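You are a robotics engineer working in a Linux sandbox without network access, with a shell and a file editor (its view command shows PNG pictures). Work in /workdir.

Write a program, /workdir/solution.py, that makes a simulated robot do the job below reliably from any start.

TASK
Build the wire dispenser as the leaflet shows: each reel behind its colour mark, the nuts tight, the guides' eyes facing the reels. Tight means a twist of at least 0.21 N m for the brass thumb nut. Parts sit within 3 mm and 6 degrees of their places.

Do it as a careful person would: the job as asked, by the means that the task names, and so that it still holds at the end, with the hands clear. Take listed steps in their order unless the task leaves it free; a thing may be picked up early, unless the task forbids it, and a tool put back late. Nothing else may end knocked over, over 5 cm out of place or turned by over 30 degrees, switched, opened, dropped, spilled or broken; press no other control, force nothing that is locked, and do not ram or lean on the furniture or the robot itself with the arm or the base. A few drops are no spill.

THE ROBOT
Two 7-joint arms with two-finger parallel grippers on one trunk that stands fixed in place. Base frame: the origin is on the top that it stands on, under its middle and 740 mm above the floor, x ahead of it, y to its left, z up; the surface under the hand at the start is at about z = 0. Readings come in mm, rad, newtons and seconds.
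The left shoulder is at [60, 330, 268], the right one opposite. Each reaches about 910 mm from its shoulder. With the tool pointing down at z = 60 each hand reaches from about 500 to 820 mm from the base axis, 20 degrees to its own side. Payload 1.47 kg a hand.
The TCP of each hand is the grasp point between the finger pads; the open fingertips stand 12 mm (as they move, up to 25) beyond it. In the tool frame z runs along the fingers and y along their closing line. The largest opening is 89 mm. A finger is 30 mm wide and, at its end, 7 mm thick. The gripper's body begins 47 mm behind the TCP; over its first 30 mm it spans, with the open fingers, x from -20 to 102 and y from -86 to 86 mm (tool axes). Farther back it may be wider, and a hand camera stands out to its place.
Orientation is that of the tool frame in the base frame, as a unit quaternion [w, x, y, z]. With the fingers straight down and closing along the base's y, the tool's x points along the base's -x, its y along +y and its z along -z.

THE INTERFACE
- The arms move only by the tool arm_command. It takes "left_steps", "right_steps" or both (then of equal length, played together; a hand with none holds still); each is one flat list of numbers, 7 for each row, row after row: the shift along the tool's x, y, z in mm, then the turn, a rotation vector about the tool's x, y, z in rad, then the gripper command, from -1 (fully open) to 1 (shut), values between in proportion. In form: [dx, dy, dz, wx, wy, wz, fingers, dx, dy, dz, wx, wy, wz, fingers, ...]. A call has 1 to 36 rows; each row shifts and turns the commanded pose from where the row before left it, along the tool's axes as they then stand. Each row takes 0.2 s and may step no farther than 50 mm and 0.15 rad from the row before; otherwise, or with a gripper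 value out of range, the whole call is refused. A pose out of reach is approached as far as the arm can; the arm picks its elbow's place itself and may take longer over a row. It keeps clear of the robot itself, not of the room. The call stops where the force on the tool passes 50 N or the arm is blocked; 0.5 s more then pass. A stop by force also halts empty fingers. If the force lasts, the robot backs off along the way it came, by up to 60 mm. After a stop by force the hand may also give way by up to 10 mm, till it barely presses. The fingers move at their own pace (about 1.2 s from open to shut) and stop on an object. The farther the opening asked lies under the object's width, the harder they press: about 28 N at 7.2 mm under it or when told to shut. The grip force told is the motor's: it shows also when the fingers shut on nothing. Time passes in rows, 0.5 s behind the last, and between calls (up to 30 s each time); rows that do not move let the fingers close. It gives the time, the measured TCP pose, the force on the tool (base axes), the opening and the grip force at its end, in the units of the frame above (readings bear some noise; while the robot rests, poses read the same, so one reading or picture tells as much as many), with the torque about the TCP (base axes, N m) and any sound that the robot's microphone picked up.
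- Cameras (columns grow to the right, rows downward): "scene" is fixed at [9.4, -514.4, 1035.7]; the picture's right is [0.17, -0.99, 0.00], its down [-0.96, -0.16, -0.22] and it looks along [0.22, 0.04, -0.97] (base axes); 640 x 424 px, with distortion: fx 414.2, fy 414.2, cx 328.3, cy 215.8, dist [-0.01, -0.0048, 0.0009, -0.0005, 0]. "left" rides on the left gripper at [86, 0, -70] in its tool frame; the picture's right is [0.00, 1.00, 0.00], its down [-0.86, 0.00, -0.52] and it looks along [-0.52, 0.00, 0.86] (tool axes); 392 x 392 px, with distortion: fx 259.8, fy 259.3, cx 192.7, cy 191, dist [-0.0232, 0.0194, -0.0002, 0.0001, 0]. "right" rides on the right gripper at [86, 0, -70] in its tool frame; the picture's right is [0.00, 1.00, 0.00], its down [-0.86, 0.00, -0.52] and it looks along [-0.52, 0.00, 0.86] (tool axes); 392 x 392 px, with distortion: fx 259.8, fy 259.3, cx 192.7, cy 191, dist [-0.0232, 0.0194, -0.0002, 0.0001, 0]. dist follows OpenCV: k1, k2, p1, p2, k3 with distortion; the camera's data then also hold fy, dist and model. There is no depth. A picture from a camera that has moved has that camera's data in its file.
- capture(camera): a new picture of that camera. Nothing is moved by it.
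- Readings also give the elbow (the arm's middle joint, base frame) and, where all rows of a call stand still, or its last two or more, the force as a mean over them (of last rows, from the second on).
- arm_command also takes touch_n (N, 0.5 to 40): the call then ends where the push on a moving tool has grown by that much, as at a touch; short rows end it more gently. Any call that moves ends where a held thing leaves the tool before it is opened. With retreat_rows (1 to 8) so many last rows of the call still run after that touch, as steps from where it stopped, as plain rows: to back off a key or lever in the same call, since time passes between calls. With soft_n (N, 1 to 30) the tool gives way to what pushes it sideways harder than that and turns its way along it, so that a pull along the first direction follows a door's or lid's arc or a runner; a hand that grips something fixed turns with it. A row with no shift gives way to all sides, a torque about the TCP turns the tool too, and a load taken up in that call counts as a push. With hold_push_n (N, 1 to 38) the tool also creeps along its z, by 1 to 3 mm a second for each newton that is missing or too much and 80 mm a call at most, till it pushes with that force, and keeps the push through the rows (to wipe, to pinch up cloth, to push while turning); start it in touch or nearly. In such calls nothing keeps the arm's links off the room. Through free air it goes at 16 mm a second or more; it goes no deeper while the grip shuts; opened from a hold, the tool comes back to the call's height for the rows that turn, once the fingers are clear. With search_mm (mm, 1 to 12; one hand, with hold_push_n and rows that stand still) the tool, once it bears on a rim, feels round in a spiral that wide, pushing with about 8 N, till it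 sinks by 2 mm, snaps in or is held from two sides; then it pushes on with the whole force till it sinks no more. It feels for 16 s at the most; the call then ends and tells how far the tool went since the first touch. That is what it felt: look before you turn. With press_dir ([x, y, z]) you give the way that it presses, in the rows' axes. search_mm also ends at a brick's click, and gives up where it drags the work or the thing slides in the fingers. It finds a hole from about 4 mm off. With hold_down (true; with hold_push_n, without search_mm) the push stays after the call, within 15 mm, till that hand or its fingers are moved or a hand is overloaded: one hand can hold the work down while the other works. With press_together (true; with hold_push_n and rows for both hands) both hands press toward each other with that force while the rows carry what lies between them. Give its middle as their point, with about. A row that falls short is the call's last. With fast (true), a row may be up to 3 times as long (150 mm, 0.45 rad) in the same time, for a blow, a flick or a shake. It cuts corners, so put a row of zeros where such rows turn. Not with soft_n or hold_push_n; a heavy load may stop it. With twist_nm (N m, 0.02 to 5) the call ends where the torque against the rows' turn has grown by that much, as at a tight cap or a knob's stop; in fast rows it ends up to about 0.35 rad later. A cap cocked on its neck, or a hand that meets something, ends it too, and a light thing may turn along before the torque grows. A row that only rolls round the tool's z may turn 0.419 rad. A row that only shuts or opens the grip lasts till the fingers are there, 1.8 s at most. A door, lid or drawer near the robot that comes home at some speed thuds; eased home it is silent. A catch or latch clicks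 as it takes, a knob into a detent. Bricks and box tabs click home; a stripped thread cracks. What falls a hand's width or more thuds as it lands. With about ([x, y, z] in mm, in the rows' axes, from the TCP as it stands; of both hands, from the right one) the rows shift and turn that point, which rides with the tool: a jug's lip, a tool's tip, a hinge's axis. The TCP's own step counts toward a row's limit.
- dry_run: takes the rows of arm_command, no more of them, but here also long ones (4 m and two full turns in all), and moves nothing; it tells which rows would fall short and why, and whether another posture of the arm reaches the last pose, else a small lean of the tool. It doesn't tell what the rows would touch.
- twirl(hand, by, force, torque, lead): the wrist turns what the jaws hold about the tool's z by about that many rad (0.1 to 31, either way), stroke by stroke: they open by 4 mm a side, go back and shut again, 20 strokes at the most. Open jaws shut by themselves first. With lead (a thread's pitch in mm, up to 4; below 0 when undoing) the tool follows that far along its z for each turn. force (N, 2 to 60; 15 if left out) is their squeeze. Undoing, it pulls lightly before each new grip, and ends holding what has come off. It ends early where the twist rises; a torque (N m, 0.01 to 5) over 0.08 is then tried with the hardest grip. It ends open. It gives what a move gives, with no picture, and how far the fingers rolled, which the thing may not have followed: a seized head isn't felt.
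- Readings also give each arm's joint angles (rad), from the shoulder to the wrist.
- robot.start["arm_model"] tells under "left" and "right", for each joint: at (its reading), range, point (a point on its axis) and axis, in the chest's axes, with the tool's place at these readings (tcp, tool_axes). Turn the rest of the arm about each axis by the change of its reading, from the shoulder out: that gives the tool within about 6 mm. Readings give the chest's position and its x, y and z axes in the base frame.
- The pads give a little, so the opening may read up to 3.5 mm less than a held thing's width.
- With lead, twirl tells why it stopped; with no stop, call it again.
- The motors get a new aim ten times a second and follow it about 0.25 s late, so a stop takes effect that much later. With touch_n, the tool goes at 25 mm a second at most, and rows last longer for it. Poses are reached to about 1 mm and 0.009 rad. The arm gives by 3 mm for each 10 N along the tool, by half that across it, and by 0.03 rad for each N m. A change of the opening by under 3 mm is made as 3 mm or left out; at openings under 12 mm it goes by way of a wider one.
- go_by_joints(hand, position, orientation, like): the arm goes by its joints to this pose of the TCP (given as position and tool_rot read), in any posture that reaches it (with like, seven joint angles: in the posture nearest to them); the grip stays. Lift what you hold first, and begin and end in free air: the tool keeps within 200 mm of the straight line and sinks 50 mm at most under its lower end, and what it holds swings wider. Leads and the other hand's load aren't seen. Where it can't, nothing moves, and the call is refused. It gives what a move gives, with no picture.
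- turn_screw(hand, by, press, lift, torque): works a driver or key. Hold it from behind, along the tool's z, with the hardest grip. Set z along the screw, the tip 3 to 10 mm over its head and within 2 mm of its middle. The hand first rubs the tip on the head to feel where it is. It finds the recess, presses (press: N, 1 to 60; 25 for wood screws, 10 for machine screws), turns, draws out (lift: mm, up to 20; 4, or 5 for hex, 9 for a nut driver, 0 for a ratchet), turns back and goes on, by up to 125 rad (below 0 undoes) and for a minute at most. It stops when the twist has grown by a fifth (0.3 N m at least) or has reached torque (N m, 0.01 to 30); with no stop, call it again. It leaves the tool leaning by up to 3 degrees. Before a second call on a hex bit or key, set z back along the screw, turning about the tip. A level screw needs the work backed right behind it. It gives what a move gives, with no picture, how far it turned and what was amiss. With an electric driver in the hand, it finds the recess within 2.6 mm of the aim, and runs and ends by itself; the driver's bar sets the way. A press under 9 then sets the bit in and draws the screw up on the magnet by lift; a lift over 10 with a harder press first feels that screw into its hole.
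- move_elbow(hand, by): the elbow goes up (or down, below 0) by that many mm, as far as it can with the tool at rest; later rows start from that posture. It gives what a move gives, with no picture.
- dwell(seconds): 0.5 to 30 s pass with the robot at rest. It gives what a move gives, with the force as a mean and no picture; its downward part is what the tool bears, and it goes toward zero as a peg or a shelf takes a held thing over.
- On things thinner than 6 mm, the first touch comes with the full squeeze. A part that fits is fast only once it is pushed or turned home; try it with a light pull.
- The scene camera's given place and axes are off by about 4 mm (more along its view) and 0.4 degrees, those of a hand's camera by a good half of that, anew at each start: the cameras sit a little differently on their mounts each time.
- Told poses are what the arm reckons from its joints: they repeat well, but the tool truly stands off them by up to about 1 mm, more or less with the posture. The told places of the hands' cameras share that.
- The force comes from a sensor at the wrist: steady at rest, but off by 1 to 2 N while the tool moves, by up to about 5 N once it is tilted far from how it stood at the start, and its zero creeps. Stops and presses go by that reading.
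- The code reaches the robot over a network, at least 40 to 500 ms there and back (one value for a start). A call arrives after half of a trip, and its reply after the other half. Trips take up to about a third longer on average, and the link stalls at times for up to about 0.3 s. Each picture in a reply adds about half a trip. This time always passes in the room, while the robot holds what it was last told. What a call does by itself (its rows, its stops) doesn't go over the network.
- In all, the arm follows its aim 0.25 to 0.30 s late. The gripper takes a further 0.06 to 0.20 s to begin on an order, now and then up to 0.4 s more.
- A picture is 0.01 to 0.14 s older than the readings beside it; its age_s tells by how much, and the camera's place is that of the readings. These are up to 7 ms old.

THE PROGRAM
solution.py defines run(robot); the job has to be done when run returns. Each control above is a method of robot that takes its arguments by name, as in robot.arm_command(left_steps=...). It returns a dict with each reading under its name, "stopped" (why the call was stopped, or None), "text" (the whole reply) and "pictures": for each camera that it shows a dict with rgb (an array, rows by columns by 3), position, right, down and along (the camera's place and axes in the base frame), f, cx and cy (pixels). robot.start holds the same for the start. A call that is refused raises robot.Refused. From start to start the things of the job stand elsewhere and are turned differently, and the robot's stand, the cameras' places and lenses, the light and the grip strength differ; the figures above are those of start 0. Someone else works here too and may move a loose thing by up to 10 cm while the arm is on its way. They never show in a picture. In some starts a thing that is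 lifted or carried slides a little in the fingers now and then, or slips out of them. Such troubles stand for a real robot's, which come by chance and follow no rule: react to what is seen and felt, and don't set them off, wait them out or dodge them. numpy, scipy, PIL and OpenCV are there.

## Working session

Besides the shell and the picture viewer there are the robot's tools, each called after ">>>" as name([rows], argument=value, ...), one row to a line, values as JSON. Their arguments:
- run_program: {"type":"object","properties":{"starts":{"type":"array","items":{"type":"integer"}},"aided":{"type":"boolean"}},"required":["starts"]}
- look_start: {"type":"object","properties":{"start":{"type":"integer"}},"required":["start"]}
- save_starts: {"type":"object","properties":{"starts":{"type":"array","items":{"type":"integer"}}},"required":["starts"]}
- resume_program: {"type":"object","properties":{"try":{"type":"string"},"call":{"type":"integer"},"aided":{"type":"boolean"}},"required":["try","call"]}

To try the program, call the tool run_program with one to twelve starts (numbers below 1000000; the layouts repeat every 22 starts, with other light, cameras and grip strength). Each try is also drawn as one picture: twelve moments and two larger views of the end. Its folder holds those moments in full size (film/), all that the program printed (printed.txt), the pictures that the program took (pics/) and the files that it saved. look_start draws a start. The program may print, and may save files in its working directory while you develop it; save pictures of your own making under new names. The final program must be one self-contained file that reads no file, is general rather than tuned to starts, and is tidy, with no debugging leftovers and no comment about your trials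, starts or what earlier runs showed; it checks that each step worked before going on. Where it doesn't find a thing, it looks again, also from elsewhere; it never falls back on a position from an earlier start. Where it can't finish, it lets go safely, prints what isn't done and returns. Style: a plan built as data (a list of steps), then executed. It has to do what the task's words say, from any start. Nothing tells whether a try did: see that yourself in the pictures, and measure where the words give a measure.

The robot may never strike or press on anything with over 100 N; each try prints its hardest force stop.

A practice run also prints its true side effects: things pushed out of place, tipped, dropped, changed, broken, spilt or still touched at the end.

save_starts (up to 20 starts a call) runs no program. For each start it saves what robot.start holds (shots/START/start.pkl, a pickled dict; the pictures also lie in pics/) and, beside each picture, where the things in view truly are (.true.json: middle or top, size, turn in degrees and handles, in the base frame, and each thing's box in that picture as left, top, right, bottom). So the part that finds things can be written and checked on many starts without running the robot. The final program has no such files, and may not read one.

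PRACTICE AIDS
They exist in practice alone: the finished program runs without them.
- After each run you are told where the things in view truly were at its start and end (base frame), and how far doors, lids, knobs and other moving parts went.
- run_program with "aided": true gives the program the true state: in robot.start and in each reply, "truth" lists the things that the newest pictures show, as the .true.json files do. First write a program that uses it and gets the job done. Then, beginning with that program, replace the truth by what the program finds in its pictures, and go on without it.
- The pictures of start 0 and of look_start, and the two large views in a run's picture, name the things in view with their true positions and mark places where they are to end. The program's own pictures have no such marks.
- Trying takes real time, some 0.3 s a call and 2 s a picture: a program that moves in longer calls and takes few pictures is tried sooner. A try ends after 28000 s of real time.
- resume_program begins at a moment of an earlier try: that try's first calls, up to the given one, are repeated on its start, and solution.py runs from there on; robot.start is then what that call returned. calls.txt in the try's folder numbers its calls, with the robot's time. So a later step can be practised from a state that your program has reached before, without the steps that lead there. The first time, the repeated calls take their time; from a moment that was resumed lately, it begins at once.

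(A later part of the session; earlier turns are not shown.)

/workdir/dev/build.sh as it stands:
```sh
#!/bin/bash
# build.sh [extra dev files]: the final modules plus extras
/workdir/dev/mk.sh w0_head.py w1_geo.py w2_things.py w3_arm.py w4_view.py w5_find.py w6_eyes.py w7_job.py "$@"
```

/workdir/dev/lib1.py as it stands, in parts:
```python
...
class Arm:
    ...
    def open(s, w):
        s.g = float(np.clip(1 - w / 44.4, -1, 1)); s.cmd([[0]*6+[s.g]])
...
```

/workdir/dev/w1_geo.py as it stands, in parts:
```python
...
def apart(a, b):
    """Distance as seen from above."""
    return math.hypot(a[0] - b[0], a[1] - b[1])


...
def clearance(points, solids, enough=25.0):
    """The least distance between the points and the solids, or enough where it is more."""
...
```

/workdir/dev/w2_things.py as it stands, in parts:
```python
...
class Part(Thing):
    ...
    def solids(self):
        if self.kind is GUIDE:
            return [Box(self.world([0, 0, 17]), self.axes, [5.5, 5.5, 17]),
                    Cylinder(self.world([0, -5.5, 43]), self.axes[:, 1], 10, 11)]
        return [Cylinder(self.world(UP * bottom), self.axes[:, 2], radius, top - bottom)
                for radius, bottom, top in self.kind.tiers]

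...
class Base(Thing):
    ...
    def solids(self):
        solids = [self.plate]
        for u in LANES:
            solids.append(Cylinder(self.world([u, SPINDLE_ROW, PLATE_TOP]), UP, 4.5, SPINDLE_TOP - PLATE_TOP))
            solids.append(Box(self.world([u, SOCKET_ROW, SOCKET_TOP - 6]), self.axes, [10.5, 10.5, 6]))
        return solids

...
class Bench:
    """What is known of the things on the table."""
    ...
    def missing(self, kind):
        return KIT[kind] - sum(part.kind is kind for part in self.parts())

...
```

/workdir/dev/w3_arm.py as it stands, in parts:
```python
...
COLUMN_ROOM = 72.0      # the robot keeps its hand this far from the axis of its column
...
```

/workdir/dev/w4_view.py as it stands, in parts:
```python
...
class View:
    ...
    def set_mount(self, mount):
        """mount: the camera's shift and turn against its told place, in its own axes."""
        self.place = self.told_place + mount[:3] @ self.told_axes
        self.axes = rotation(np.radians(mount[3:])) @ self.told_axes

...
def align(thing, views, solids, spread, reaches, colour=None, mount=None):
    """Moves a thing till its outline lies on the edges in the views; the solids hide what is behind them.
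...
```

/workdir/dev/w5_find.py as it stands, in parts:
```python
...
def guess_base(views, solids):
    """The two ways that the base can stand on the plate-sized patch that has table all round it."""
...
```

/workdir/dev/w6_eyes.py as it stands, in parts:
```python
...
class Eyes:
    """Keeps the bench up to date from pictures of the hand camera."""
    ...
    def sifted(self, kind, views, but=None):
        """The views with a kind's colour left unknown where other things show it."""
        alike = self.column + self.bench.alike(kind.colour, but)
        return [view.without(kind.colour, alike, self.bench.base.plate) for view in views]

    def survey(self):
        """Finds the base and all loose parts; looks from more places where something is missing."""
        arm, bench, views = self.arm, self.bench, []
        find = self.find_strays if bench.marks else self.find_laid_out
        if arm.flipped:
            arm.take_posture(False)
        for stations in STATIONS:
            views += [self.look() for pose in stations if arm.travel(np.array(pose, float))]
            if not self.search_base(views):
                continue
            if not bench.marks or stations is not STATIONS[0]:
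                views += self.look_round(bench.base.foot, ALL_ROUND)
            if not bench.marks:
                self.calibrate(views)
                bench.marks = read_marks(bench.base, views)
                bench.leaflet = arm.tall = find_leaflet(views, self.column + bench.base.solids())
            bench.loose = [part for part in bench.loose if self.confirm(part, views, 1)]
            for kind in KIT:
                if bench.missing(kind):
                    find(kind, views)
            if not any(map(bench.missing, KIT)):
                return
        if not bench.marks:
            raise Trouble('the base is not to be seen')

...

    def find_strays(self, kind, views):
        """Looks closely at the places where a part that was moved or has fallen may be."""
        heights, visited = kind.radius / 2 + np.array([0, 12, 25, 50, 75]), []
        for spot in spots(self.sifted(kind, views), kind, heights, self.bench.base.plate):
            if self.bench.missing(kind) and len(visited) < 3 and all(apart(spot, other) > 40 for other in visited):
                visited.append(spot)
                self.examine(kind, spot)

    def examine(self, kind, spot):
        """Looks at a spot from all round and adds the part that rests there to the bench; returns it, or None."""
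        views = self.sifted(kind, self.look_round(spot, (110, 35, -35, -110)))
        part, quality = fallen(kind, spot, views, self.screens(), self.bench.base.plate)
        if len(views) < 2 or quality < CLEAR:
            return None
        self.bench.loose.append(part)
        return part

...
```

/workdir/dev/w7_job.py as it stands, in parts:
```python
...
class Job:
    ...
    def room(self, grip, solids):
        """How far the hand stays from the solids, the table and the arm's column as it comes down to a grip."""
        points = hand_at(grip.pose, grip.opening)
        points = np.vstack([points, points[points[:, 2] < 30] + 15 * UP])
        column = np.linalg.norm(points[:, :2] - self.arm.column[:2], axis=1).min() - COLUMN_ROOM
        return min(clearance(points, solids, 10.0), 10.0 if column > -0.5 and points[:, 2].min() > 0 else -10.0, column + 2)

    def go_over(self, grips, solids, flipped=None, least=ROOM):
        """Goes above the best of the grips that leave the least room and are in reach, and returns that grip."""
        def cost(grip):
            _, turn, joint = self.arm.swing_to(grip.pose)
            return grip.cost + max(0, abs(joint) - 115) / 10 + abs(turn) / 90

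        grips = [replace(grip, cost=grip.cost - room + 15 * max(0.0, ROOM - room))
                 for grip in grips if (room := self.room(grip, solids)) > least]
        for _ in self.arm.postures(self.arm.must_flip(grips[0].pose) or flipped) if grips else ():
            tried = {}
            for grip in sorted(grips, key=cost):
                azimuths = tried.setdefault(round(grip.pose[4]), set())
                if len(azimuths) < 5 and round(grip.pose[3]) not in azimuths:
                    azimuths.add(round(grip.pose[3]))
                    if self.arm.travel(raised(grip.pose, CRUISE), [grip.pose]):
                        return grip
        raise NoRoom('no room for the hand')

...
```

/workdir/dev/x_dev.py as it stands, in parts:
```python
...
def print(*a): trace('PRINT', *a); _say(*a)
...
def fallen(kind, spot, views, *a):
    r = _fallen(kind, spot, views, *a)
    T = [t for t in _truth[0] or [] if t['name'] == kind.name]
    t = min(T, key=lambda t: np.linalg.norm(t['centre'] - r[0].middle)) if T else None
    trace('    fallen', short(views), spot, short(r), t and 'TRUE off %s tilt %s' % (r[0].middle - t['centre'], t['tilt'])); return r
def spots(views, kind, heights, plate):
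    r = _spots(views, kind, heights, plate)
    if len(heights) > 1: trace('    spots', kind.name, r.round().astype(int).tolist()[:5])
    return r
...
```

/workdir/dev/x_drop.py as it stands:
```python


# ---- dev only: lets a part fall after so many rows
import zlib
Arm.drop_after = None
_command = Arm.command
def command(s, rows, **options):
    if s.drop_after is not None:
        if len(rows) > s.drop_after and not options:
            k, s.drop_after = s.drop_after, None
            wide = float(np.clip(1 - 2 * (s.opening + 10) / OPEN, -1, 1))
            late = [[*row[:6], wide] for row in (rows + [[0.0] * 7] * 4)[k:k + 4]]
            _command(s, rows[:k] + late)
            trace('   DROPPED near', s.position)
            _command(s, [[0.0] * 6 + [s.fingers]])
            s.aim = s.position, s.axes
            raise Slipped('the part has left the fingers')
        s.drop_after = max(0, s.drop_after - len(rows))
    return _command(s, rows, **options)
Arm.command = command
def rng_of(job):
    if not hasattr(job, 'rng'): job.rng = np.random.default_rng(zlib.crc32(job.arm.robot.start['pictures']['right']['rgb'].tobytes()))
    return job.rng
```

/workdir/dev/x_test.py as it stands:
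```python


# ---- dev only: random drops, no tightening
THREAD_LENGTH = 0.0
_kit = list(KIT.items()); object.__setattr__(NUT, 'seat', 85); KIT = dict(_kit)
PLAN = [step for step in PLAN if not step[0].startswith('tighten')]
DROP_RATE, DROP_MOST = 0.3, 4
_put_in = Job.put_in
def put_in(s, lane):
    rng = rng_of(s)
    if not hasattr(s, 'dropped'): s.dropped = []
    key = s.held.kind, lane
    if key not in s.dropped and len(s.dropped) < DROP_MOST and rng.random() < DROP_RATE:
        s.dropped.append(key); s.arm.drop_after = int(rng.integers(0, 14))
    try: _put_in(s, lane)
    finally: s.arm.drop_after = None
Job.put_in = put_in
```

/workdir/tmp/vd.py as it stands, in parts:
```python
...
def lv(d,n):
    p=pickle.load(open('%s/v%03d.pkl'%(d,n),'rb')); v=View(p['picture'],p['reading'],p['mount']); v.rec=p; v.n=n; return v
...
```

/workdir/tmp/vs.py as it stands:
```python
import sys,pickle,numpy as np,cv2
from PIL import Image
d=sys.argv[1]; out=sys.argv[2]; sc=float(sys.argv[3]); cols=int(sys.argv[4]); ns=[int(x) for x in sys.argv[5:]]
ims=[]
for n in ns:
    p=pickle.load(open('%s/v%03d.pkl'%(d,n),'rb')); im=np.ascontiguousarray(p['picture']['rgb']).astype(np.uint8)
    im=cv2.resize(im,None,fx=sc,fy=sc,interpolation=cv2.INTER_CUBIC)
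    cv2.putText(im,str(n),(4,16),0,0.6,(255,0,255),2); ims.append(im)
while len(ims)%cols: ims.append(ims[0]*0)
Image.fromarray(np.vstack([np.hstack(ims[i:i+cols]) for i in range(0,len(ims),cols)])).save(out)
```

```bash
cd /workdir && python - <<'E'
s=open('dev/w6_eyes.py').read()
s=s.replace('''        arm, bench, views = self.arm, self.bench, []
        find = self.find_strays if bench.marks else self.find_laid_out
''','''        arm, bench, views = self.arm, self.bench, []
        find = functools.partial(self.find_strays, visited=[]) if bench.marks else self.find_laid_out
''')
a=s.index("    def find_strays"); b=s.index("    def examine")
s=s[:a]+'''    def find_strays(self, kind, views, visited):
        """Looks closely at the likeliest places, not yet visited, of a part that was moved or has fallen."""
        heights, most = kind.radius / 2 + np.array([0, 12, 25, 50, 75]), len(visited) + 4
        for spot in spots(self.sifted(kind, views), kind, heights, self.bench.base.plate):
            fresh = all(other is not kind or apart(spot, place) > 40 for other, place in visited)
            if self.bench.missing(kind) and fresh and len(visited) < most:
                visited.append((kind, spot))
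                self.examine(kind, spot)

'''+s[b:]
open('dev/w6_eyes.py','w').write(s)
s=open('dev/w7_job.py').read()
a=s.index("        column = np.linalg.norm(points[:, :2] - self.arm.column[:2]"); b=s.index("    def go_over")
s=s[:a]+'''        column = np.linalg.norm(points[:, :2] - self.arm.column[:2], axis=1).min() - COLUMN_ROOM
        return min(clearance(points, solids, 10.0), column + 2) if min(column + 0.5, points[:, 2].min()) > 0 else -np.inf

'''+s[b:]
open('dev/w7_job.py','w').write(s)
s=open('dev/x_test.py').read()
s=s.replace("0.3, 4","0.4, 6").replace("rng.integers(0, 14)","rng.integers(0, 10)")
open('dev/x_test.py','w').write(s)
E
dev/build.sh x_dev.py x_drop.py x_test.py
```

```text
(no output)
```

>>> run_program(starts=[53,54,55,56,57,58,59,60], aided=true)

```text
start 53: the program ran to its end; ended at 1219 s after 927 calls; force stops 0; side effects: top hub on the floor; picture: runs/023_start53/film.png
truly, at the start (base frame, mm): dispenser base middle [206.0, -455.0, 46.0], turned -92.0 degrees; brake hub middle [319.0, -465.0, 9.0], turned -176.0 degrees; yellow wire reel middle [352.0, -241.0, 23.0], turned 177.0 degrees; clamp hub middle [195.0, -665.0, 9.0], turned -171.0 degrees; wire guide middle [368.0, -458.0, 30.0], turned -90.0 degrees; brake hub middle [352.0, -346.0, 9.0], turned 154.0 degrees; white wire reel middle [235.0, -261.0, 23.0], turned -173.0 degrees; clamp hub middle [284.0, -653.0, 9.0], turned 170.0 degrees; wire guide middle [368.0, -510.0, 30.0], turned -90.0 degrees; brake hub middle [255.0, -123.0, 9.0], turned 175.0 degrees; blue wire reel middle [127.0, -167.0, 23.0], turned -153.0 degrees; clamp hub middle [306.0, -594.0, 9.0], turned -164.0 degrees; wire guide middle [368.0, -562.0, 30.0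], turned -90.0 degrees; brass thumb nut middle [204.0, -742.0, 7.0], turned -165.0 degrees; brass thumb nut middle [257.0, -738.0, 7.0], turned 173.0 degrees; brass thumb nut middle [407.0, -666.0, 7.0], turned 144.0 degrees
truly, at the end (base frame, mm): dispenser base middle [206.0, -455.0, 46.0], turned -92.0 degrees; brake hub middle [232.0, -544.0, 21.0], turned 57.0 degrees; yellow wire reel middle [237.0, -367.0, 45.0], turned 175.0 degrees; clamp hub middle [237.0, -368.0, 69.0], turned 53.0 degrees; wire guide middle [368.0, -458.0, 30.0], turned -90.0 degrees; brake hub middle [237.0, -368.0, 21.0], turned 148.0 degrees; white wire reel middle [234.0, -456.0, 45.0], turned -175.0 degrees; clamp hub middle [234.0, -456.0, 69.0], turned 172.0 degrees; wire guide middle [368.0, -510.0, 30.0], turned -90.0 degrees; brake hub middle [234.0, -456.0, 21.0], turned 84.0 degrees; blue wire reel middle [232.0, -543.0, 45.0], turned -154.0 degrees; wire guide middle [368.0, -562.0, 30.0], turned -90.0 degrees; brass thumb nut middle [204.0, -742.0, 7.0], turned -165.0 degrees; brass thumb nut middle [257.0, -738.0, 7.0], turned 173.0 degrees; brass thumb nut middle [407.0, -666.0, 7.0], turned 144.0 degrees; leaflet middle [537.0, -371.0, 133.0], turned -93.0 degrees
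The brake hub has slipped out of the fingers.
The brake hub has slipped out of the fingers.
brake hub 2: the brake hub is not in its place
The brake hub has slipped out of the fingers.
brake hub 3: the brake hub is not in its place
brake hub 3: the brake hub lies askew in the fingers
The clamp hub has slipped out of the fingers.
clamp hub 1: the clamp hub is not in its place
The clamp hub has slipped out of the fingers.
The clamp hub has slipped out of the fingers.
clamp hub 3: the clamp hub is not in its place
clamp hub 3: no clamp hub is to be seen
clamp hub 3: no clamp hub is to be seen
clamp hub 3: no clamp hub is to be seen
clamp hub 3: no clamp hub is to be seen
clamp hub 3: no clamp hub is to be seen
Not done: clamp hub 3, make room for the guides, nut 1, nut 2, nut 3, guide 1, guide 2, guide 3.

start 54: the program ran to its end; ended at 1115 s after 919 calls; force stops 0; side effects: none; picture: runs/023_start54/film.png
truly, at the start (base frame, mm): dispenser base middle [239.0, -453.0, 46.0], turned -98.0 degrees; brake hub middle [358.0, -381.0, 9.0], turned 157.0 degrees; yellow wire reel middle [309.0, -272.0, 23.0], turned 173.0 degrees; clamp hub middle [210.0, -632.0, 9.0], turned -167.0 degrees; wire guide middle [368.0, -458.0, 30.0], turned -90.0 degrees; brake hub middle [371.0, -312.0, 9.0], turned -180.0 degrees; white wire reel middle [171.0, -266.0, 23.0], turned 157.0 degrees; clamp hub middle [270.0, -634.0, 9.0], turned 174.0 degrees; wire guide middle [368.0, -510.0, 30.0], turned -90.0 degrees; brake hub middle [297.0, -136.0, 9.0], turned -153.0 degrees; blue wire reel middle [158.0, -143.0, 23.0], turned 175.0 degrees; clamp hub middle [405.0, -639.0, 9.0], turned 160.0 degrees; wire guide middle [368.0, -562.0, 30.0],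 turned -90.0 degrees; brass thumb nut middle [141.0, -670.0, 7.0], turned 178.0 degrees; brass thumb nut middle [261.0, -689.0, 7.0], turned -160.0 degrees; brass thumb nut middle [316.0, -700.0, 7.0], turned 165.0 degrees
truly, at the end (base frame, mm): dispenser base middle [238.0, -453.0, 46.0], turned -97.0 degrees; brake hub middle [255.0, -544.0, 21.0], turned -22.0 degrees; yellow wire reel middle [277.0, -369.0, 45.0], turned 177.0 degrees; clamp hub middle [266.0, -457.0, 69.0], turned -155.0 degrees; wire guide middle [204.0, -359.0, 38.0], turned -98.0 degrees; brake hub middle [266.0, -456.0, 21.0], turned 174.0 degrees; white wire reel middle [266.0, -456.0, 45.0], turned 90.0 degrees; clamp hub middle [255.0, -543.0, 69.0], turned -147.0 degrees; wire guide middle [192.0, -447.0, 38.0], turned -98.0 degrees; brake hub middle [277.0, -369.0, 21.0], turned 158.0 degrees; blue wire reel middle [255.0, -544.0, 45.0], turned -178.0 degrees; clamp hub middle [278.0, -369.0, 69.0], turned 168.0 degrees; wire guide middle [181.0, -534.0, 38.0], turned -97.0 degrees; brass thumb nut middle [277.0, -369.0, 92.0], turned 179.0 degrees; brass thumb nut middle [266.0, -456.0, 92.0], turned -155.0 degrees; brass thumb nut middle [254.0, -544.0, 92.0], turned 150.0 degrees
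brake hub 1: the brake hub lies askew in the fingers
The brake hub has slipped out of the fingers.
brake hub 1: the brake hub is not in its place
brake hub 2: the fingers did not close on the brake hub
The brake hub has slipped out of the fingers.
brake hub 2: the brake hub is not in its place
The brake hub has slipped out of the fingers.
brake hub 3: the brake hub is not in its place
The yellow wire reel has slipped out of the fingers.
The clamp hub has slipped out of the fingers.
clamp hub 3: the clamp hub is not in its place
The brass thumb nut has slipped out of the fingers.
The dispenser is built.

start 55: the program ran to its end; ended at 1089 s after 882 calls; force stops 0; side effects: none; picture: runs/023_start55/film.png
truly, at the start (base frame, mm): dispenser base middle [233.0, -437.0, 46.0], turned -93.0 degrees; brake hub middle [396.0, -376.0, 9.0], turned -160.0 degrees; yellow wire reel middle [346.0, -247.0, 23.0], turned -171.0 degrees; clamp hub middle [99.0, -533.0, 9.0], turned -146.0 degrees; wire guide middle [368.0, -458.0, 30.0], turned -90.0 degrees; brake hub middle [371.0, -312.0, 9.0], turned -180.0 degrees; white wire reel middle [262.0, -257.0, 23.0], turned -169.0 degrees; clamp hub middle [272.0, -663.0, 9.0], turned 160.0 degrees; wire guide middle [368.0, -510.0, 30.0], turned -90.0 degrees; brake hub middle [264.0, -146.0, 9.0], turned 170.0 degrees; clamp hub middle [398.0, -609.0, 9.0], turned 168.0 degrees; wire guide middle [368.0, -562.0, 30.0], turned -90.0 degrees; brass thumb nut middle [174.0, -730.0, 7.0], turned -157.0 degrees; brass thumb nut middle [238.0, -721.0, 7.0], turned 155.0 degrees; brass thumb nut middle [404.0, -667.0, 7.0], turned 166.0 degrees; small retainer middle [360.0, 140.0, 7.0], turned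 -82.0 degrees
truly, at the end (base frame, mm): dispenser base middle [241.0, -437.0, 46.0], turned -97.0 degrees; yellow wire reel middle [281.0, -353.0, 45.0], turned 177.0 degrees; clamp hub middle [280.0, -353.0, 69.0], turned -153.0 degrees; wire guide middle [177.0, -338.0, 6.0], turned 159.0 degrees; white wire reel middle [268.0, -440.0, 45.0], turned -176.0 degrees; clamp hub middle [268.0, -440.0, 69.0], turned 110.0 degrees; wire guide middle [368.0, -510.0, 30.0], turned -90.0 degrees; blue wire reel middle [258.0, -527.0, 45.0], turned 176.0 degrees; clamp hub middle [258.0, -527.0, 69.0], turned 159.0 degrees; wire guide middle [368.0, -562.0, 30.0], turned -90.0 degrees; brass thumb nut middle [258.0, -527.0, 92.0], turned 164.0 degrees; brass thumb nut middle [269.0, -440.0, 92.0], turned 178.0 degrees; brass thumb nut middle [280.0, -353.0, 92.0], turned 166.0 degrees; small latch lock middle [360.0, 210.0, 19.0], turned -90.0 degrees; leaflet middle [529.0, 350.0, 133.0], turned -90.0 degrees; small retainer middle [360.0, 140.0, 7.0], turned -82.0 degrees
The yellow wire reel has slipped out of the fingers.
reel 1: the yellow wire reel is not in its place
The blue wire reel has slipped out of the fingers.
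reel 3: the blue wire reel is not in its place
The clamp hub has slipped out of the fingers.
clamp hub 2: the clamp hub is not in its place
The brass thumb nut has slipped out of the fingers.
nut 2: the brass thumb nut is not in its place
The brass thumb nut has slipped out of the fingers.
The wire guide has slipped out of the fingers.
guide 1: the wire guide is not in its place
guide 1: no room for the hand
guide 1: no room for the hand
guide 1: no room for the hand
guide 1: no room for the hand
guide 1: no room for the hand
Not done: guide 1, guide 2, guide 3.

start 56: the program ran to its end; ended at 1223 s after 857 calls; force stops 0; side effects: none; picture: runs/023_start56/film.png
truly, at the start (base frame, mm): dispenser base middle [218.0, -442.0, 46.0], turned -92.0 degrees; brake hub middle [370.0, -392.0, 9.0], turned -155.0 degrees; yellow wire reel middle [380.0, -248.0, 23.0], turned -163.0 degrees; clamp hub middle [193.0, -673.0, 9.0], turned 151.0 degrees; wire guide middle [368.0, -458.0, 30.0], turned -90.0 degrees; brake hub middle [337.0, -322.0, 9.0], turned 170.0 degrees; white wire reel middle [201.0, -258.0, 23.0], turned 177.0 degrees; clamp hub middle [243.0, -610.0, 9.0], turned 179.0 degrees; wire guide middle [368.0, -510.0, 30.0], turned -90.0 degrees; brake hub middle [301.0, -174.0, 9.0], turned 167.0 degrees; clamp hub middle [356.0, -618.0, 9.0], turned 159.0 degrees; wire guide middle [368.0, -562.0, 30.0], turned -90.0 degrees; brass thumb nut middle [147.0, -603.0, 7.0], turned 158.0 degrees; brass thumb nut middle [259.0, -745.0, 7.0], turned -167.0 degrees; brass thumb nut middle [294.0, -684.0, 7.0], turned 172.0 degrees; small retainer middle [360.0, 140.0, 7.0], turned -82.0 degrees
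truly, at the end (base frame, mm): dispenser base middle [237.0, -439.0, 46.0], turned -100.0 degrees; yellow wire reel middle [281.0, -357.0, 45.0], turned -165.0 degrees; wire guide middle [207.0, -344.0, 38.0], turned -100.0 degrees; brake hub middle [264.0, -444.0, 21.0], turned 163.0 degrees; white wire reel middle [264.0, -443.0, 45.0], turned 167.0 degrees; clamp hub middle [264.0, -443.0, 69.0], turned -103.0 degrees; wire guide middle [191.0, -430.0, 38.0], turned -100.0 degrees; brake hub middle [280.0, -357.0, 21.0], turned 163.0 degrees; blue wire reel middle [248.0, -530.0, 45.0], turned 170.0 degrees; clamp hub middle [248.0, -530.0, 69.0], turned -135.0 degrees; wire guide middle [176.0, -518.0, 38.0], turned -100.0 degrees; brass thumb nut middle [249.0, -530.0, 92.0], turned 163.0 degrees; brass thumb nut middle [264.0, -443.0, 92.0], turned 175.0 degrees; leaflet middle [529.0, 350.0, 133.0], turned -90.0 degrees; leaflet middle [552.0, -527.0, 133.0], turned -79.0 degrees; small retainer middle [360.0, 140.0, 7.0], turned -82.0 degrees
The clamp hub has slipped out of the fingers.
clamp hub 2: the clamp hub is not in its place
clamp hub 2: the clamp hub does not go in
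The clamp hub has slipped out of the fingers.
clamp hub 3: the clamp hub is not in its place
The dispenser is built.

start 57: the program ran to its end; ended at 828 s after 675 calls; force stops 0; side effects: none; picture: runs/023_start57/film.png
truly, at the start (base frame, mm): dispenser base middle [250.0, -436.0, 46.0], turned -92.0 degrees; brake hub middle [363.0, -388.0, 9.0], turned 169.0 degrees; yellow wire reel middle [332.0, -245.0, 23.0], turned 173.0 degrees; clamp hub middle [132.0, -537.0, 9.0], turned 149.0 degrees; wire guide middle [368.0, -458.0, 30.0], turned -90.0 degrees; brake hub middle [375.0, -321.0, 9.0], turned -178.0 degrees; white wire reel middle [197.0, -248.0, 23.0], turned -180.0 degrees; clamp hub middle [255.0, -615.0, 9.0], turned 177.0 degrees; wire guide middle [368.0, -510.0, 30.0], turned -90.0 degrees; brake hub middle [359.0, -139.0, 9.0], turned 149.0 degrees; blue wire reel middle [202.0, -152.0, 23.0], turned -168.0 degrees; clamp hub middle [354.0, -621.0, 9.0], turned 163.0 degrees; wire guide middle [368.0, -562.0, 30.0], turned -90.0 degrees; brass thumb nut middle [167.0, -720.0, 7.0], turned -150.0 degrees; brass thumb nut middle [158.0, -595.0, 7.0], turned 179.0 degrees; brass thumb nut middle [315.0, -731.0, 7.0], turned 166.0 degrees
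truly, at the end (base frame, mm): dispenser base middle [250.0, -435.0, 46.0], turned -92.0 degrees; yellow wire reel middle [282.0, -348.0, 45.0], turned 80.0 degrees; clamp hub middle [278.0, -437.0, 69.0], turned 147.0 degrees; wire guide middle [204.0, -433.0, 38.0], turned -92.0 degrees; brake hub middle [274.0, -525.0, 21.0], turned -3.0 degrees; white wire reel middle [278.0, -437.0, 45.0], turned 178.0 degrees; clamp hub middle [282.0, -348.0, 69.0], turned 175.0 degrees; wire guide middle [200.0, -521.0, 38.0], turned -93.0 degrees; brake hub middle [282.0, -349.0, 21.0], turned 147.0 degrees; blue wire reel middle [274.0, -525.0, 45.0], turned -169.0 degrees; clamp hub middle [273.0, -524.0, 69.0], turned 161.0 degrees; wire guide middle [207.0, -346.0, 38.0], turned -92.0 degrees; brass thumb nut middle [281.0, -349.0, 92.0], turned -145.0 degrees; brass thumb nut middle [274.0, -524.0, 92.0], turned 170.0 degrees; brass thumb nut middle [278.0, -437.0, 92.0], turned 171.0 degrees; leaflet middle [534.0, -512.0, 133.0], turned -83.0 degrees
The brake hub has slipped out of the fingers.
The brake hub has slipped out of the fingers.
brake hub 3: the brake hub is not in its place
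The blue wire reel has slipped out of the fingers.
reel 3: the blue wire reel is not in its place
The wire guide has slipped out of the fingers.
The dispenser is built.

start 58: the program ran to its end; ended at 273 s after 207 calls; force stops 0; side effects: none; picture: runs/023_start58/film.png
truly, at the start (base frame, mm): dispenser base middle [225.0, -444.0, 46.0], turned -87.0 degrees; brake hub middle [362.0, -372.0, 9.0], turned -173.0 degrees; yellow wire reel middle [301.0, -256.0, 23.0], turned 179.0 degrees; clamp hub middle [186.0, -636.0, 9.0], turned 150.0 degrees; wire guide middle [368.0, -458.0, 30.0], turned -90.0 degrees; brake hub middle [374.0, -270.0, 9.0], turned -177.0 degrees; white wire reel middle [187.0, -267.0, 23.0], turned 175.0 degrees; clamp hub middle [289.0, -615.0, 9.0], turned -175.0 degrees; wire guide middle [368.0, -510.0, 30.0], turned -90.0 degrees; brake hub middle [232.0, -157.0, 9.0], turned 171.0 degrees; clamp hub middle [378.0, -627.0, 9.0], turned -178.0 degrees; wire guide middle [368.0, -562.0, 30.0], turned -90.0 degrees; brass thumb nut middle [107.0, -667.0, 7.0], turned -168.0 degrees; brass thumb nut middle [232.0, -696.0, 7.0], turned 178.0 degrees; brass thumb nut middle [317.0, -685.0, 7.0], turned 148.0 degrees; small retainer middle [360.0, 140.0, 7.0], turned -82.0 degrees
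truly, at the end (base frame, mm): dispenser base middle [225.0, -444.0, 46.0], turned -87.0 degrees; brake hub middle [362.0, -372.0, 9.0], turned -173.0 degrees; yellow wire reel middle [301.0, -256.0, 23.0], turned 179.0 degrees; clamp hub middle [186.0, -636.0, 9.0], turned 150.0 degrees; wire guide middle [368.0, -458.0, 30.0], turned -90.0 degrees; brake hub middle [374.0, -270.0, 9.0], turned -177.0 degrees; white wire reel middle [187.0, -267.0, 23.0], turned 175.0 degrees; clamp hub middle [289.0, -615.0, 9.0], turned -175.0 degrees; wire guide middle [368.0, -510.0, 30.0], turned -90.0 degrees; brake hub middle [232.0, -157.0, 9.0], turned 171.0 degrees; clamp hub middle [378.0, -627.0, 9.0], turned -178.0 degrees; wire guide middle [368.0, -562.0, 30.0], turned -90.0 degrees; brass thumb nut middle [107.0, -667.0, 7.0], turned -168.0 degrees; brass thumb nut middle [232.0, -696.0, 7.0], turned 178.0 degrees; brass thumb nut middle [317.0, -685.0, 7.0], turned 148.0 degrees; small latch lock middle [360.0, 210.0, 19.0], turned -90.0 degrees
find the kit: the base is not to be seen
find the kit: the base is not to be seen
find the kit: the base is not to be seen
find the kit: the base is not to be seen
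find the kit: the base is not to be seen
find the kit: the base is not to be seen
Not done: find the kit, brake hub 1, brake hub 2, brake hub 3, reel 1, reel 2, reel 3, clamp hub 1, clamp hub 2, clamp hub 3, make room for the guides, nut 1, nut 2, nut 3, guide 1, guide 2, guide 3.

start 59: the program ran to its end; ended at 1210 s after 749 calls; force stops 0; side effects: none; picture: runs/023_start59/film.png
truly, at the start (base frame, mm): dispenser base middle [222.0, -457.0, 46.0], turned -77.0 degrees; brake hub middle [363.0, -397.0, 9.0], turned -166.0 degrees; yellow wire reel middle [336.0, -246.0, 23.0], turned 169.0 degrees; clamp hub middle [142.0, -654.0, 9.0], turned -176.0 degrees; wire guide middle [368.0, -458.0, 30.0], turned -90.0 degrees; brake hub middle [425.0, -306.0, 9.0], turned -166.0 degrees; white wire reel middle [219.0, -263.0, 23.0], turned 146.0 degrees; clamp hub middle [278.0, -637.0, 9.0], turned 165.0 degrees; wire guide middle [368.0, -510.0, 30.0], turned -90.0 degrees; brake hub middle [223.0, -178.0, 9.0], turned 175.0 degrees; clamp hub middle [357.0, -650.0, 9.0], turned -165.0 degrees; wire guide middle [368.0, -562.0, 30.0], turned -90.0 degrees; brass thumb nut middle [209.0, -702.0, 7.0], turned 151.0 degrees; brass thumb nut middle [289.0, -690.0, 7.0], turned -176.0 degrees; brass thumb nut middle [423.0, -611.0, 7.0], turned 161.0 degrees; small retainer middle [360.0, 140.0, 7.0], turned -82.0 degrees
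truly, at the end (base frame, mm): dispenser base middle [245.0, -447.0, 46.0], turned -89.0 degrees; yellow wire reel middle [273.0, -359.0, 45.0], turned 162.0 degrees; wire guide middle [198.0, -360.0, 38.0], turned -89.0 degrees; brake hub middle [273.0, -446.0, 21.0], turned -153.0 degrees; white wire reel middle [272.0, -447.0, 45.0], turned 137.0 degrees; clamp hub middle [274.0, -534.0, 69.0], turned 150.0 degrees; wire guide middle [201.0, -536.0, 38.0], turned -89.0 degrees; blue wire reel middle [275.0, -534.0, 45.0], turned 76.0 degrees; clamp hub middle [273.0, -447.0, 69.0], turned -177.0 degrees; wire guide middle [199.0, -448.0, 38.0], turned -89.0 degrees; brass thumb nut middle [275.0, -534.0, 92.0], turned -171.0 degrees; brass thumb nut middle [273.0, -446.0, 92.0], turned 162.0 degrees; small latch lock middle [360.0, 210.0, 19.0], turned -90.0 degrees; leaflet middle [529.0, 350.0, 133.0], turned -90.0 degrees; leaflet middle [581.0, -480.0, 133.0], turned -85.0 degrees; small retainer middle [360.0, 140.0, 7.0], turned -82.0 degrees
The brake hub has slipped out of the fingers.
brake hub 1: the brake hub is not in its place
The brake hub has slipped out of the fingers.
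The brake hub has slipped out of the fingers.
The blue wire reel has slipped out of the fingers.
reel 3: the blue wire reel is not in its place
The clamp hub has slipped out of the fingers.
The brass thumb nut has slipped out of the fingers.
nut 1: the brass thumb nut is not in its place
The dispenser is built.

start 60: the program ran to its end; ended at 1816 s after 1078 calls; force stops 0; side effects: none; picture: runs/023_start60/film.png
truly, at the start (base frame, mm): dispenser base middle [230.0, -448.0, 46.0], turned -101.0 degrees; brake hub middle [364.0, -375.0, 9.0], turned 168.0 degrees; yellow wire reel middle [301.0, -244.0, 23.0], turned 173.0 degrees; clamp hub middle [134.0, -624.0, 9.0], turned 175.0 degrees; wire guide middle [368.0, -458.0, 30.0], turned -90.0 degrees; brake hub middle [415.0, -287.0, 9.0], turned 155.0 degrees; white wire reel middle [155.0, -258.0, 23.0], turned 169.0 degrees; clamp hub middle [249.0, -648.0, 9.0], turned 165.0 degrees; wire guide middle [368.0, -510.0, 30.0], turned -90.0 degrees; brake hub middle [311.0, -166.0, 9.0], turned 147.0 degrees; blue wire reel middle [199.0, -154.0, 23.0], turned 179.0 degrees; clamp hub middle [330.0, -629.0, 9.0], turned 177.0 degrees; wire guide middle [368.0, -562.0, 30.0], turned -90.0 degrees; brass thumb nut middle [81.0, -658.0, 7.0], turned -175.0 degrees; brass thumb nut middle [192.0, -698.0, 7.0], turned -148.0 degrees; brass thumb nut middle [347.0, -680.0, 7.0], turned 178.0 degrees
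truly, at the end (base frame, mm): dispenser base middle [230.0, -448.0, 46.0], turned -101.0 degrees; yellow wire reel middle [273.0, -367.0, 45.0], turned 178.0 degrees; clamp hub middle [257.0, -452.0, 69.0], turned -179.0 degrees; wire guide middle [184.0, -439.0, 38.0], turned -101.0 degrees; brake hub middle [257.0, -453.0, 21.0], turned 148.0 degrees; white wire reel middle [257.0, -453.0, 45.0], turned 138.0 degrees; clamp hub middle [273.0, -367.0, 69.0], turned 169.0 degrees; wire guide middle [168.0, -525.0, 38.0], turned -101.0 degrees; brake hub middle [273.0, -367.0, 21.0], turned 154.0 degrees; blue wire reel middle [239.0, -539.0, 45.0], turned 174.0 degrees; clamp hub middle [240.0, -539.0, 69.0], turned 173.0 degrees; wire guide middle [201.0, -353.0, 38.0], turned -101.0 degrees; brass thumb nut middle [274.0, -367.0, 92.0], turned -123.0 degrees; brass thumb nut middle [241.0, -539.0, 92.0], turned -123.0 degrees; brass thumb nut middle [257.0, -453.0, 92.0], turned -168.0 degrees; small latch lock middle [360.0, 210.0, 19.0], turned -90.0 degrees
The brake hub has slipped out of the fingers.
brake hub 1: the brake hub is not in its place
The brake hub has slipped out of the fingers.
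brake hub 2: the brake hub is not in its place
brake hub 3: the part has left the fingers
The white wire reel has slipped out of the fingers.
reel 2: the white wire reel is not in its place
The brass thumb nut has slipped out of the fingers.
nut 1: the brass thumb nut is not in its place
The wire guide has slipped out of the fingers.
guide 2: the wire guide is not in its place
guide 2: the wire guide does not stand up
The dispenser is built.
```

```bash
cd /workdir && head -20 runs/023_start58/trace.txt | cut -c1-200; python tmp/vs.py runs/023_start58 tmp/a.png 1 3 1 2 3 4 5 7
```

```text
== find the kit t 0.0 call 0
  take_posture False -> None 
  search_base [v1 v2 v3 v4 v5] -> False None
  search_base [v1 v2 v3 v4 v5 v6 v7 v8 v9 v10 v11] -> False None
PRINT find the kit: the base is not to be seen
  search_base [v12 v13 v14 v15 v16] -> False None
  search_base [v12 v13 v14 v15 v16 v17 v18 v19 v20 v21 v22] -> False None
PRINT find the kit: the base is not to be seen
  search_base [v23 v24 v25 v26 v27] -> False None
  search_base [v23 v24 v25 v26 v27 v28 v29 v30 v31 v32 v33] -> False None
PRINT find the kit: the base is not to be seen
  search_base [v34 v35 v36 v37 v38] -> False None
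  search_base [v34 v35 v36 v37 v38 v39 v40 v41 v42 v43 v44] -> False None
PRINT find the kit: the base is not to be seen
  search_base [v45 v46 v47 v48 v49] -> False None
  search_base [v45 v46 v47 v48 v49 v50 v51 v52 v53 v54 v55] -> False None
PRINT find the kit: the base is not to be seen
  search_base [v56 v57 v58 v59 v60] -> False None
  search_base [v56 v57 v58 v59 v60 v61 v62 v63 v64 v65 v66] -> False None
PRINT find the kit: the base is not to be seen
```

View /workdir/tmp/a.png

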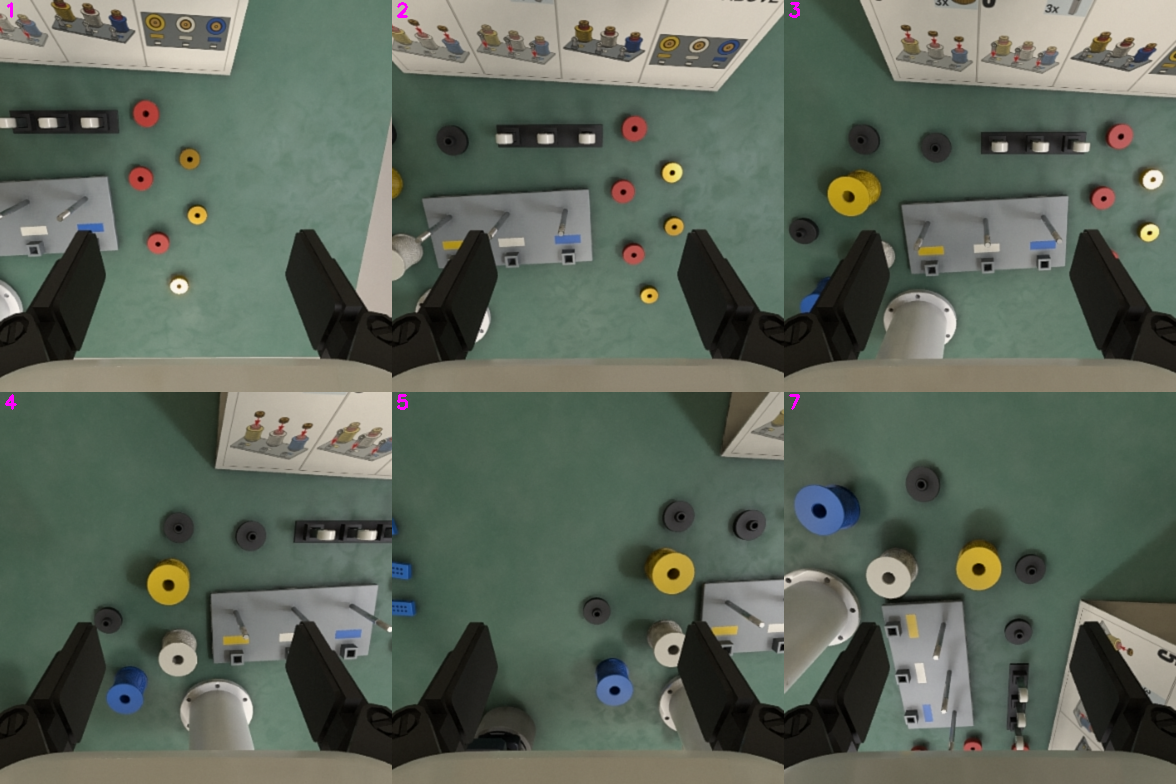

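```bash
cd /workdir && cat > tmp/t27.py <<'E'
import os; os.environ['MODS']='w0_head w1_geo w2_things w3_arm w4_view w5_find w6_eyes'
exec(open('/workdir/tmp/vd.py').read())
class A: column=np.array([60.,-330,0])
for d in sys.argv[1:]:
    V=[lv(d,n) for n in range(1,6)]
    for v in V: v.set_mount(np.zeros(6))
    e=Eyes(A,Bench()); out=''
    for g in guess_base(V,e.column):
        b,s=align(g,V,e.column+g.solids()[1:],(8,8,0,0,0,4),(9,7,5,4,3,2)); out+=' %s %.0f -> %s %.0f %.2f |'%(g.foot[:2],g.yaw,b.foot[:2],b.yaw,s)
    print(d[-11:],out,flush=True)
E
python tmp/t27.py runs/023_* runs/022_* runs/021_* runs/020_*
```

```text
023_start53  [ 207. -456.] 88 -> [ 206.2 -456.8] 88 0.42 | [ 207. -456.] -92 -> [ 206.5 -456.8] -92 0.80 |
023_start54  [ 240. -453.] 82 -> [ 239.2 -451.7] 82 0.39 | [ 240. -453.] -98 -> [ 239.3 -451.8] -98 0.98 |
023_start55  [ 234. -438.] 86 -> [ 232.6 -438.8] 87 0.29 | [ 234. -438.] -94 -> [ 233.7 -438.8] -93 0.61 |
023_start56  [ 222. -438.] 88 -> [ 220.1 -439.4] 88 0.41 | [ 222. -438.] -92 -> [ 220.4 -439.4] -92 0.88 |
023_start57  [ 252. -435.] 88 -> [ 252.  -435.3] 88 0.43 | [ 252. -435.] -92 -> [ 252.  -435.1] -92 0.97 |
023_start58  [ 228. -444.] 92 -> [ 227.2 -444. ] 93 0.25 | [ 228. -444.] -88 -> [ 228.6 -443.9] -87 0.43 |
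023_start59  [ 225. -459.] 102 -> [ 222.7 -457.7] 103 0.43 | [ 225. -459.] -78 -> [ 222.9 -457.7] -77 1.00 |
023_start60  [ 231. -447.] 80 -> [ 229.7 -446.9] 79 0.39 | [ 231. -447.] -100 -> [ 230.2 -446.9] -101 0.89 |
022_start44  [ 228. -462.] 98 -> [ 226.3 -461.9] 98 0.37 | [ 228. -462.] -82 -> [ 226.6 -461.8] -82 0.85 |
022_start45  [ 222. -465.] 96 -> [ 222.2 -465.9] 96 0.42 | [ 222. -465.] -84 -> [ 222.4 -465.8] -84 0.92 |
022_start46  [ 267. -465.] 94 -> [ 265.3 -465.2] 95 0.39 | [ 267. -465.] -86 -> [ 265.3 -465.2] -85 0.93 |
022_start48  [ 210. -456.] 100 -> [ 209.7 -456.6] 100 0.47 | [ 210. -456.] -80 -> [ 209.8 -456.5] -80 0.99 |
022_start49  [ 222. -453.] 92 -> [ 220.7 -453. ] 91 0.40 | [ 222. -453.] -88 -> [ 220.7 -452.9] -89 0.91 |
022_start50  [ 210. -453.] 82 -> [ 208.4 -453.4] 82 0.34 | [ 210. -453.] -98 -> [ 208.9 -453.2] -98 0.75 |
022_start51  [ 210. -444.] 96 -> [ 209.4 -445. ] 96 0.43 | [ 210. -444.] -84 -> [ 209.5 -444.8] -84 0.95 |
022_start52  [ 219. -444.] 102 -> [ 217.4 -444.8] 103 0.38 | [ 219. -444.] -78 -> [ 217.5 -444.9] -78 0.93 |
021_start30  [ 222. -444.] 102 -> [ 222. -445.] 103 0.36 | [ 222. -444.] -78 -> [ 222.  -445.1] -77 0.75 |
021_start31  [ 207. -453.] 88 -> [ 203.8 -454.4] 88 0.42 | [ 207. -453.] -92 -> [ 204.4 -454.1] -92 0.96 |
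021_start33  [ 234. -438.] 86 -> [ 234.6 -438. ] 87 0.46 | [ 234. -438.] -94 -> [ 234.8 -438. ] -93 0.89 |
021_start34  [ 222. -444.] 88 -> [ 220.6 -442.3] 88 0.42 | [ 222. -444.] -92 -> [ 220.1 -442.7] -92 0.70 |
021_start36  [ 225. -441.] 94 -> [ 223.7 -442.2] 93 0.47 | [ 225. -441.] -86 -> [ 223.7 -442.2] -87 0.95 |
021_start37  [ 225. -456.] 102 -> [ 224.5 -456.6] 103 0.44 | [ 225. -456.] -78 -> [ 225.  -456.6] -77 0.86 |
021_start38  [ 231. -447.] 80 -> [ 230.2 -448.2] 79 0.42 | [ 231. -447.] -100 -> [ 230.5 -448.2] -101 0.96 |
021_start40  [ 240. -468.] 92 -> [ 237.6 -467.6] 91 0.31 | [ 240. -468.] -88 -> [ 237.8 -467.7] -89 0.71 |
021_start41  [ 246. -435.] 86 -> [ 243.7 -435. ] 86 0.40 | [ 246. -435.] -94 -> [ 243.7 -434.9] -94 0.95 |
021_start47  [ 216. -438.] 92 -> [ 215.5 -438.1] 92 0.28 | [ 216. -438.] -88 -> [ 214.9 -438. ] -88 0.56 |
020_start22  [ 228. -465.] 98 -> [ 225.4 -463.6] 98 0.41 | [ 228. -465.] -82 -> [ 225.9 -463.5] -82 0.86 |
020_start24  [ 264. -465.] 94 -> [ 262.2 -465.7] 95 0.44 | [ 264. -465.] -86 -> [ 262.1 -465.9] -85 0.90 |
020_start29  [ 213. -447.] 94 -> [ 209.9 -447.2] 96 0.34 | [ 213. -447.] -86 -> [ 210.2 -447.1] -84 0.83 |
```

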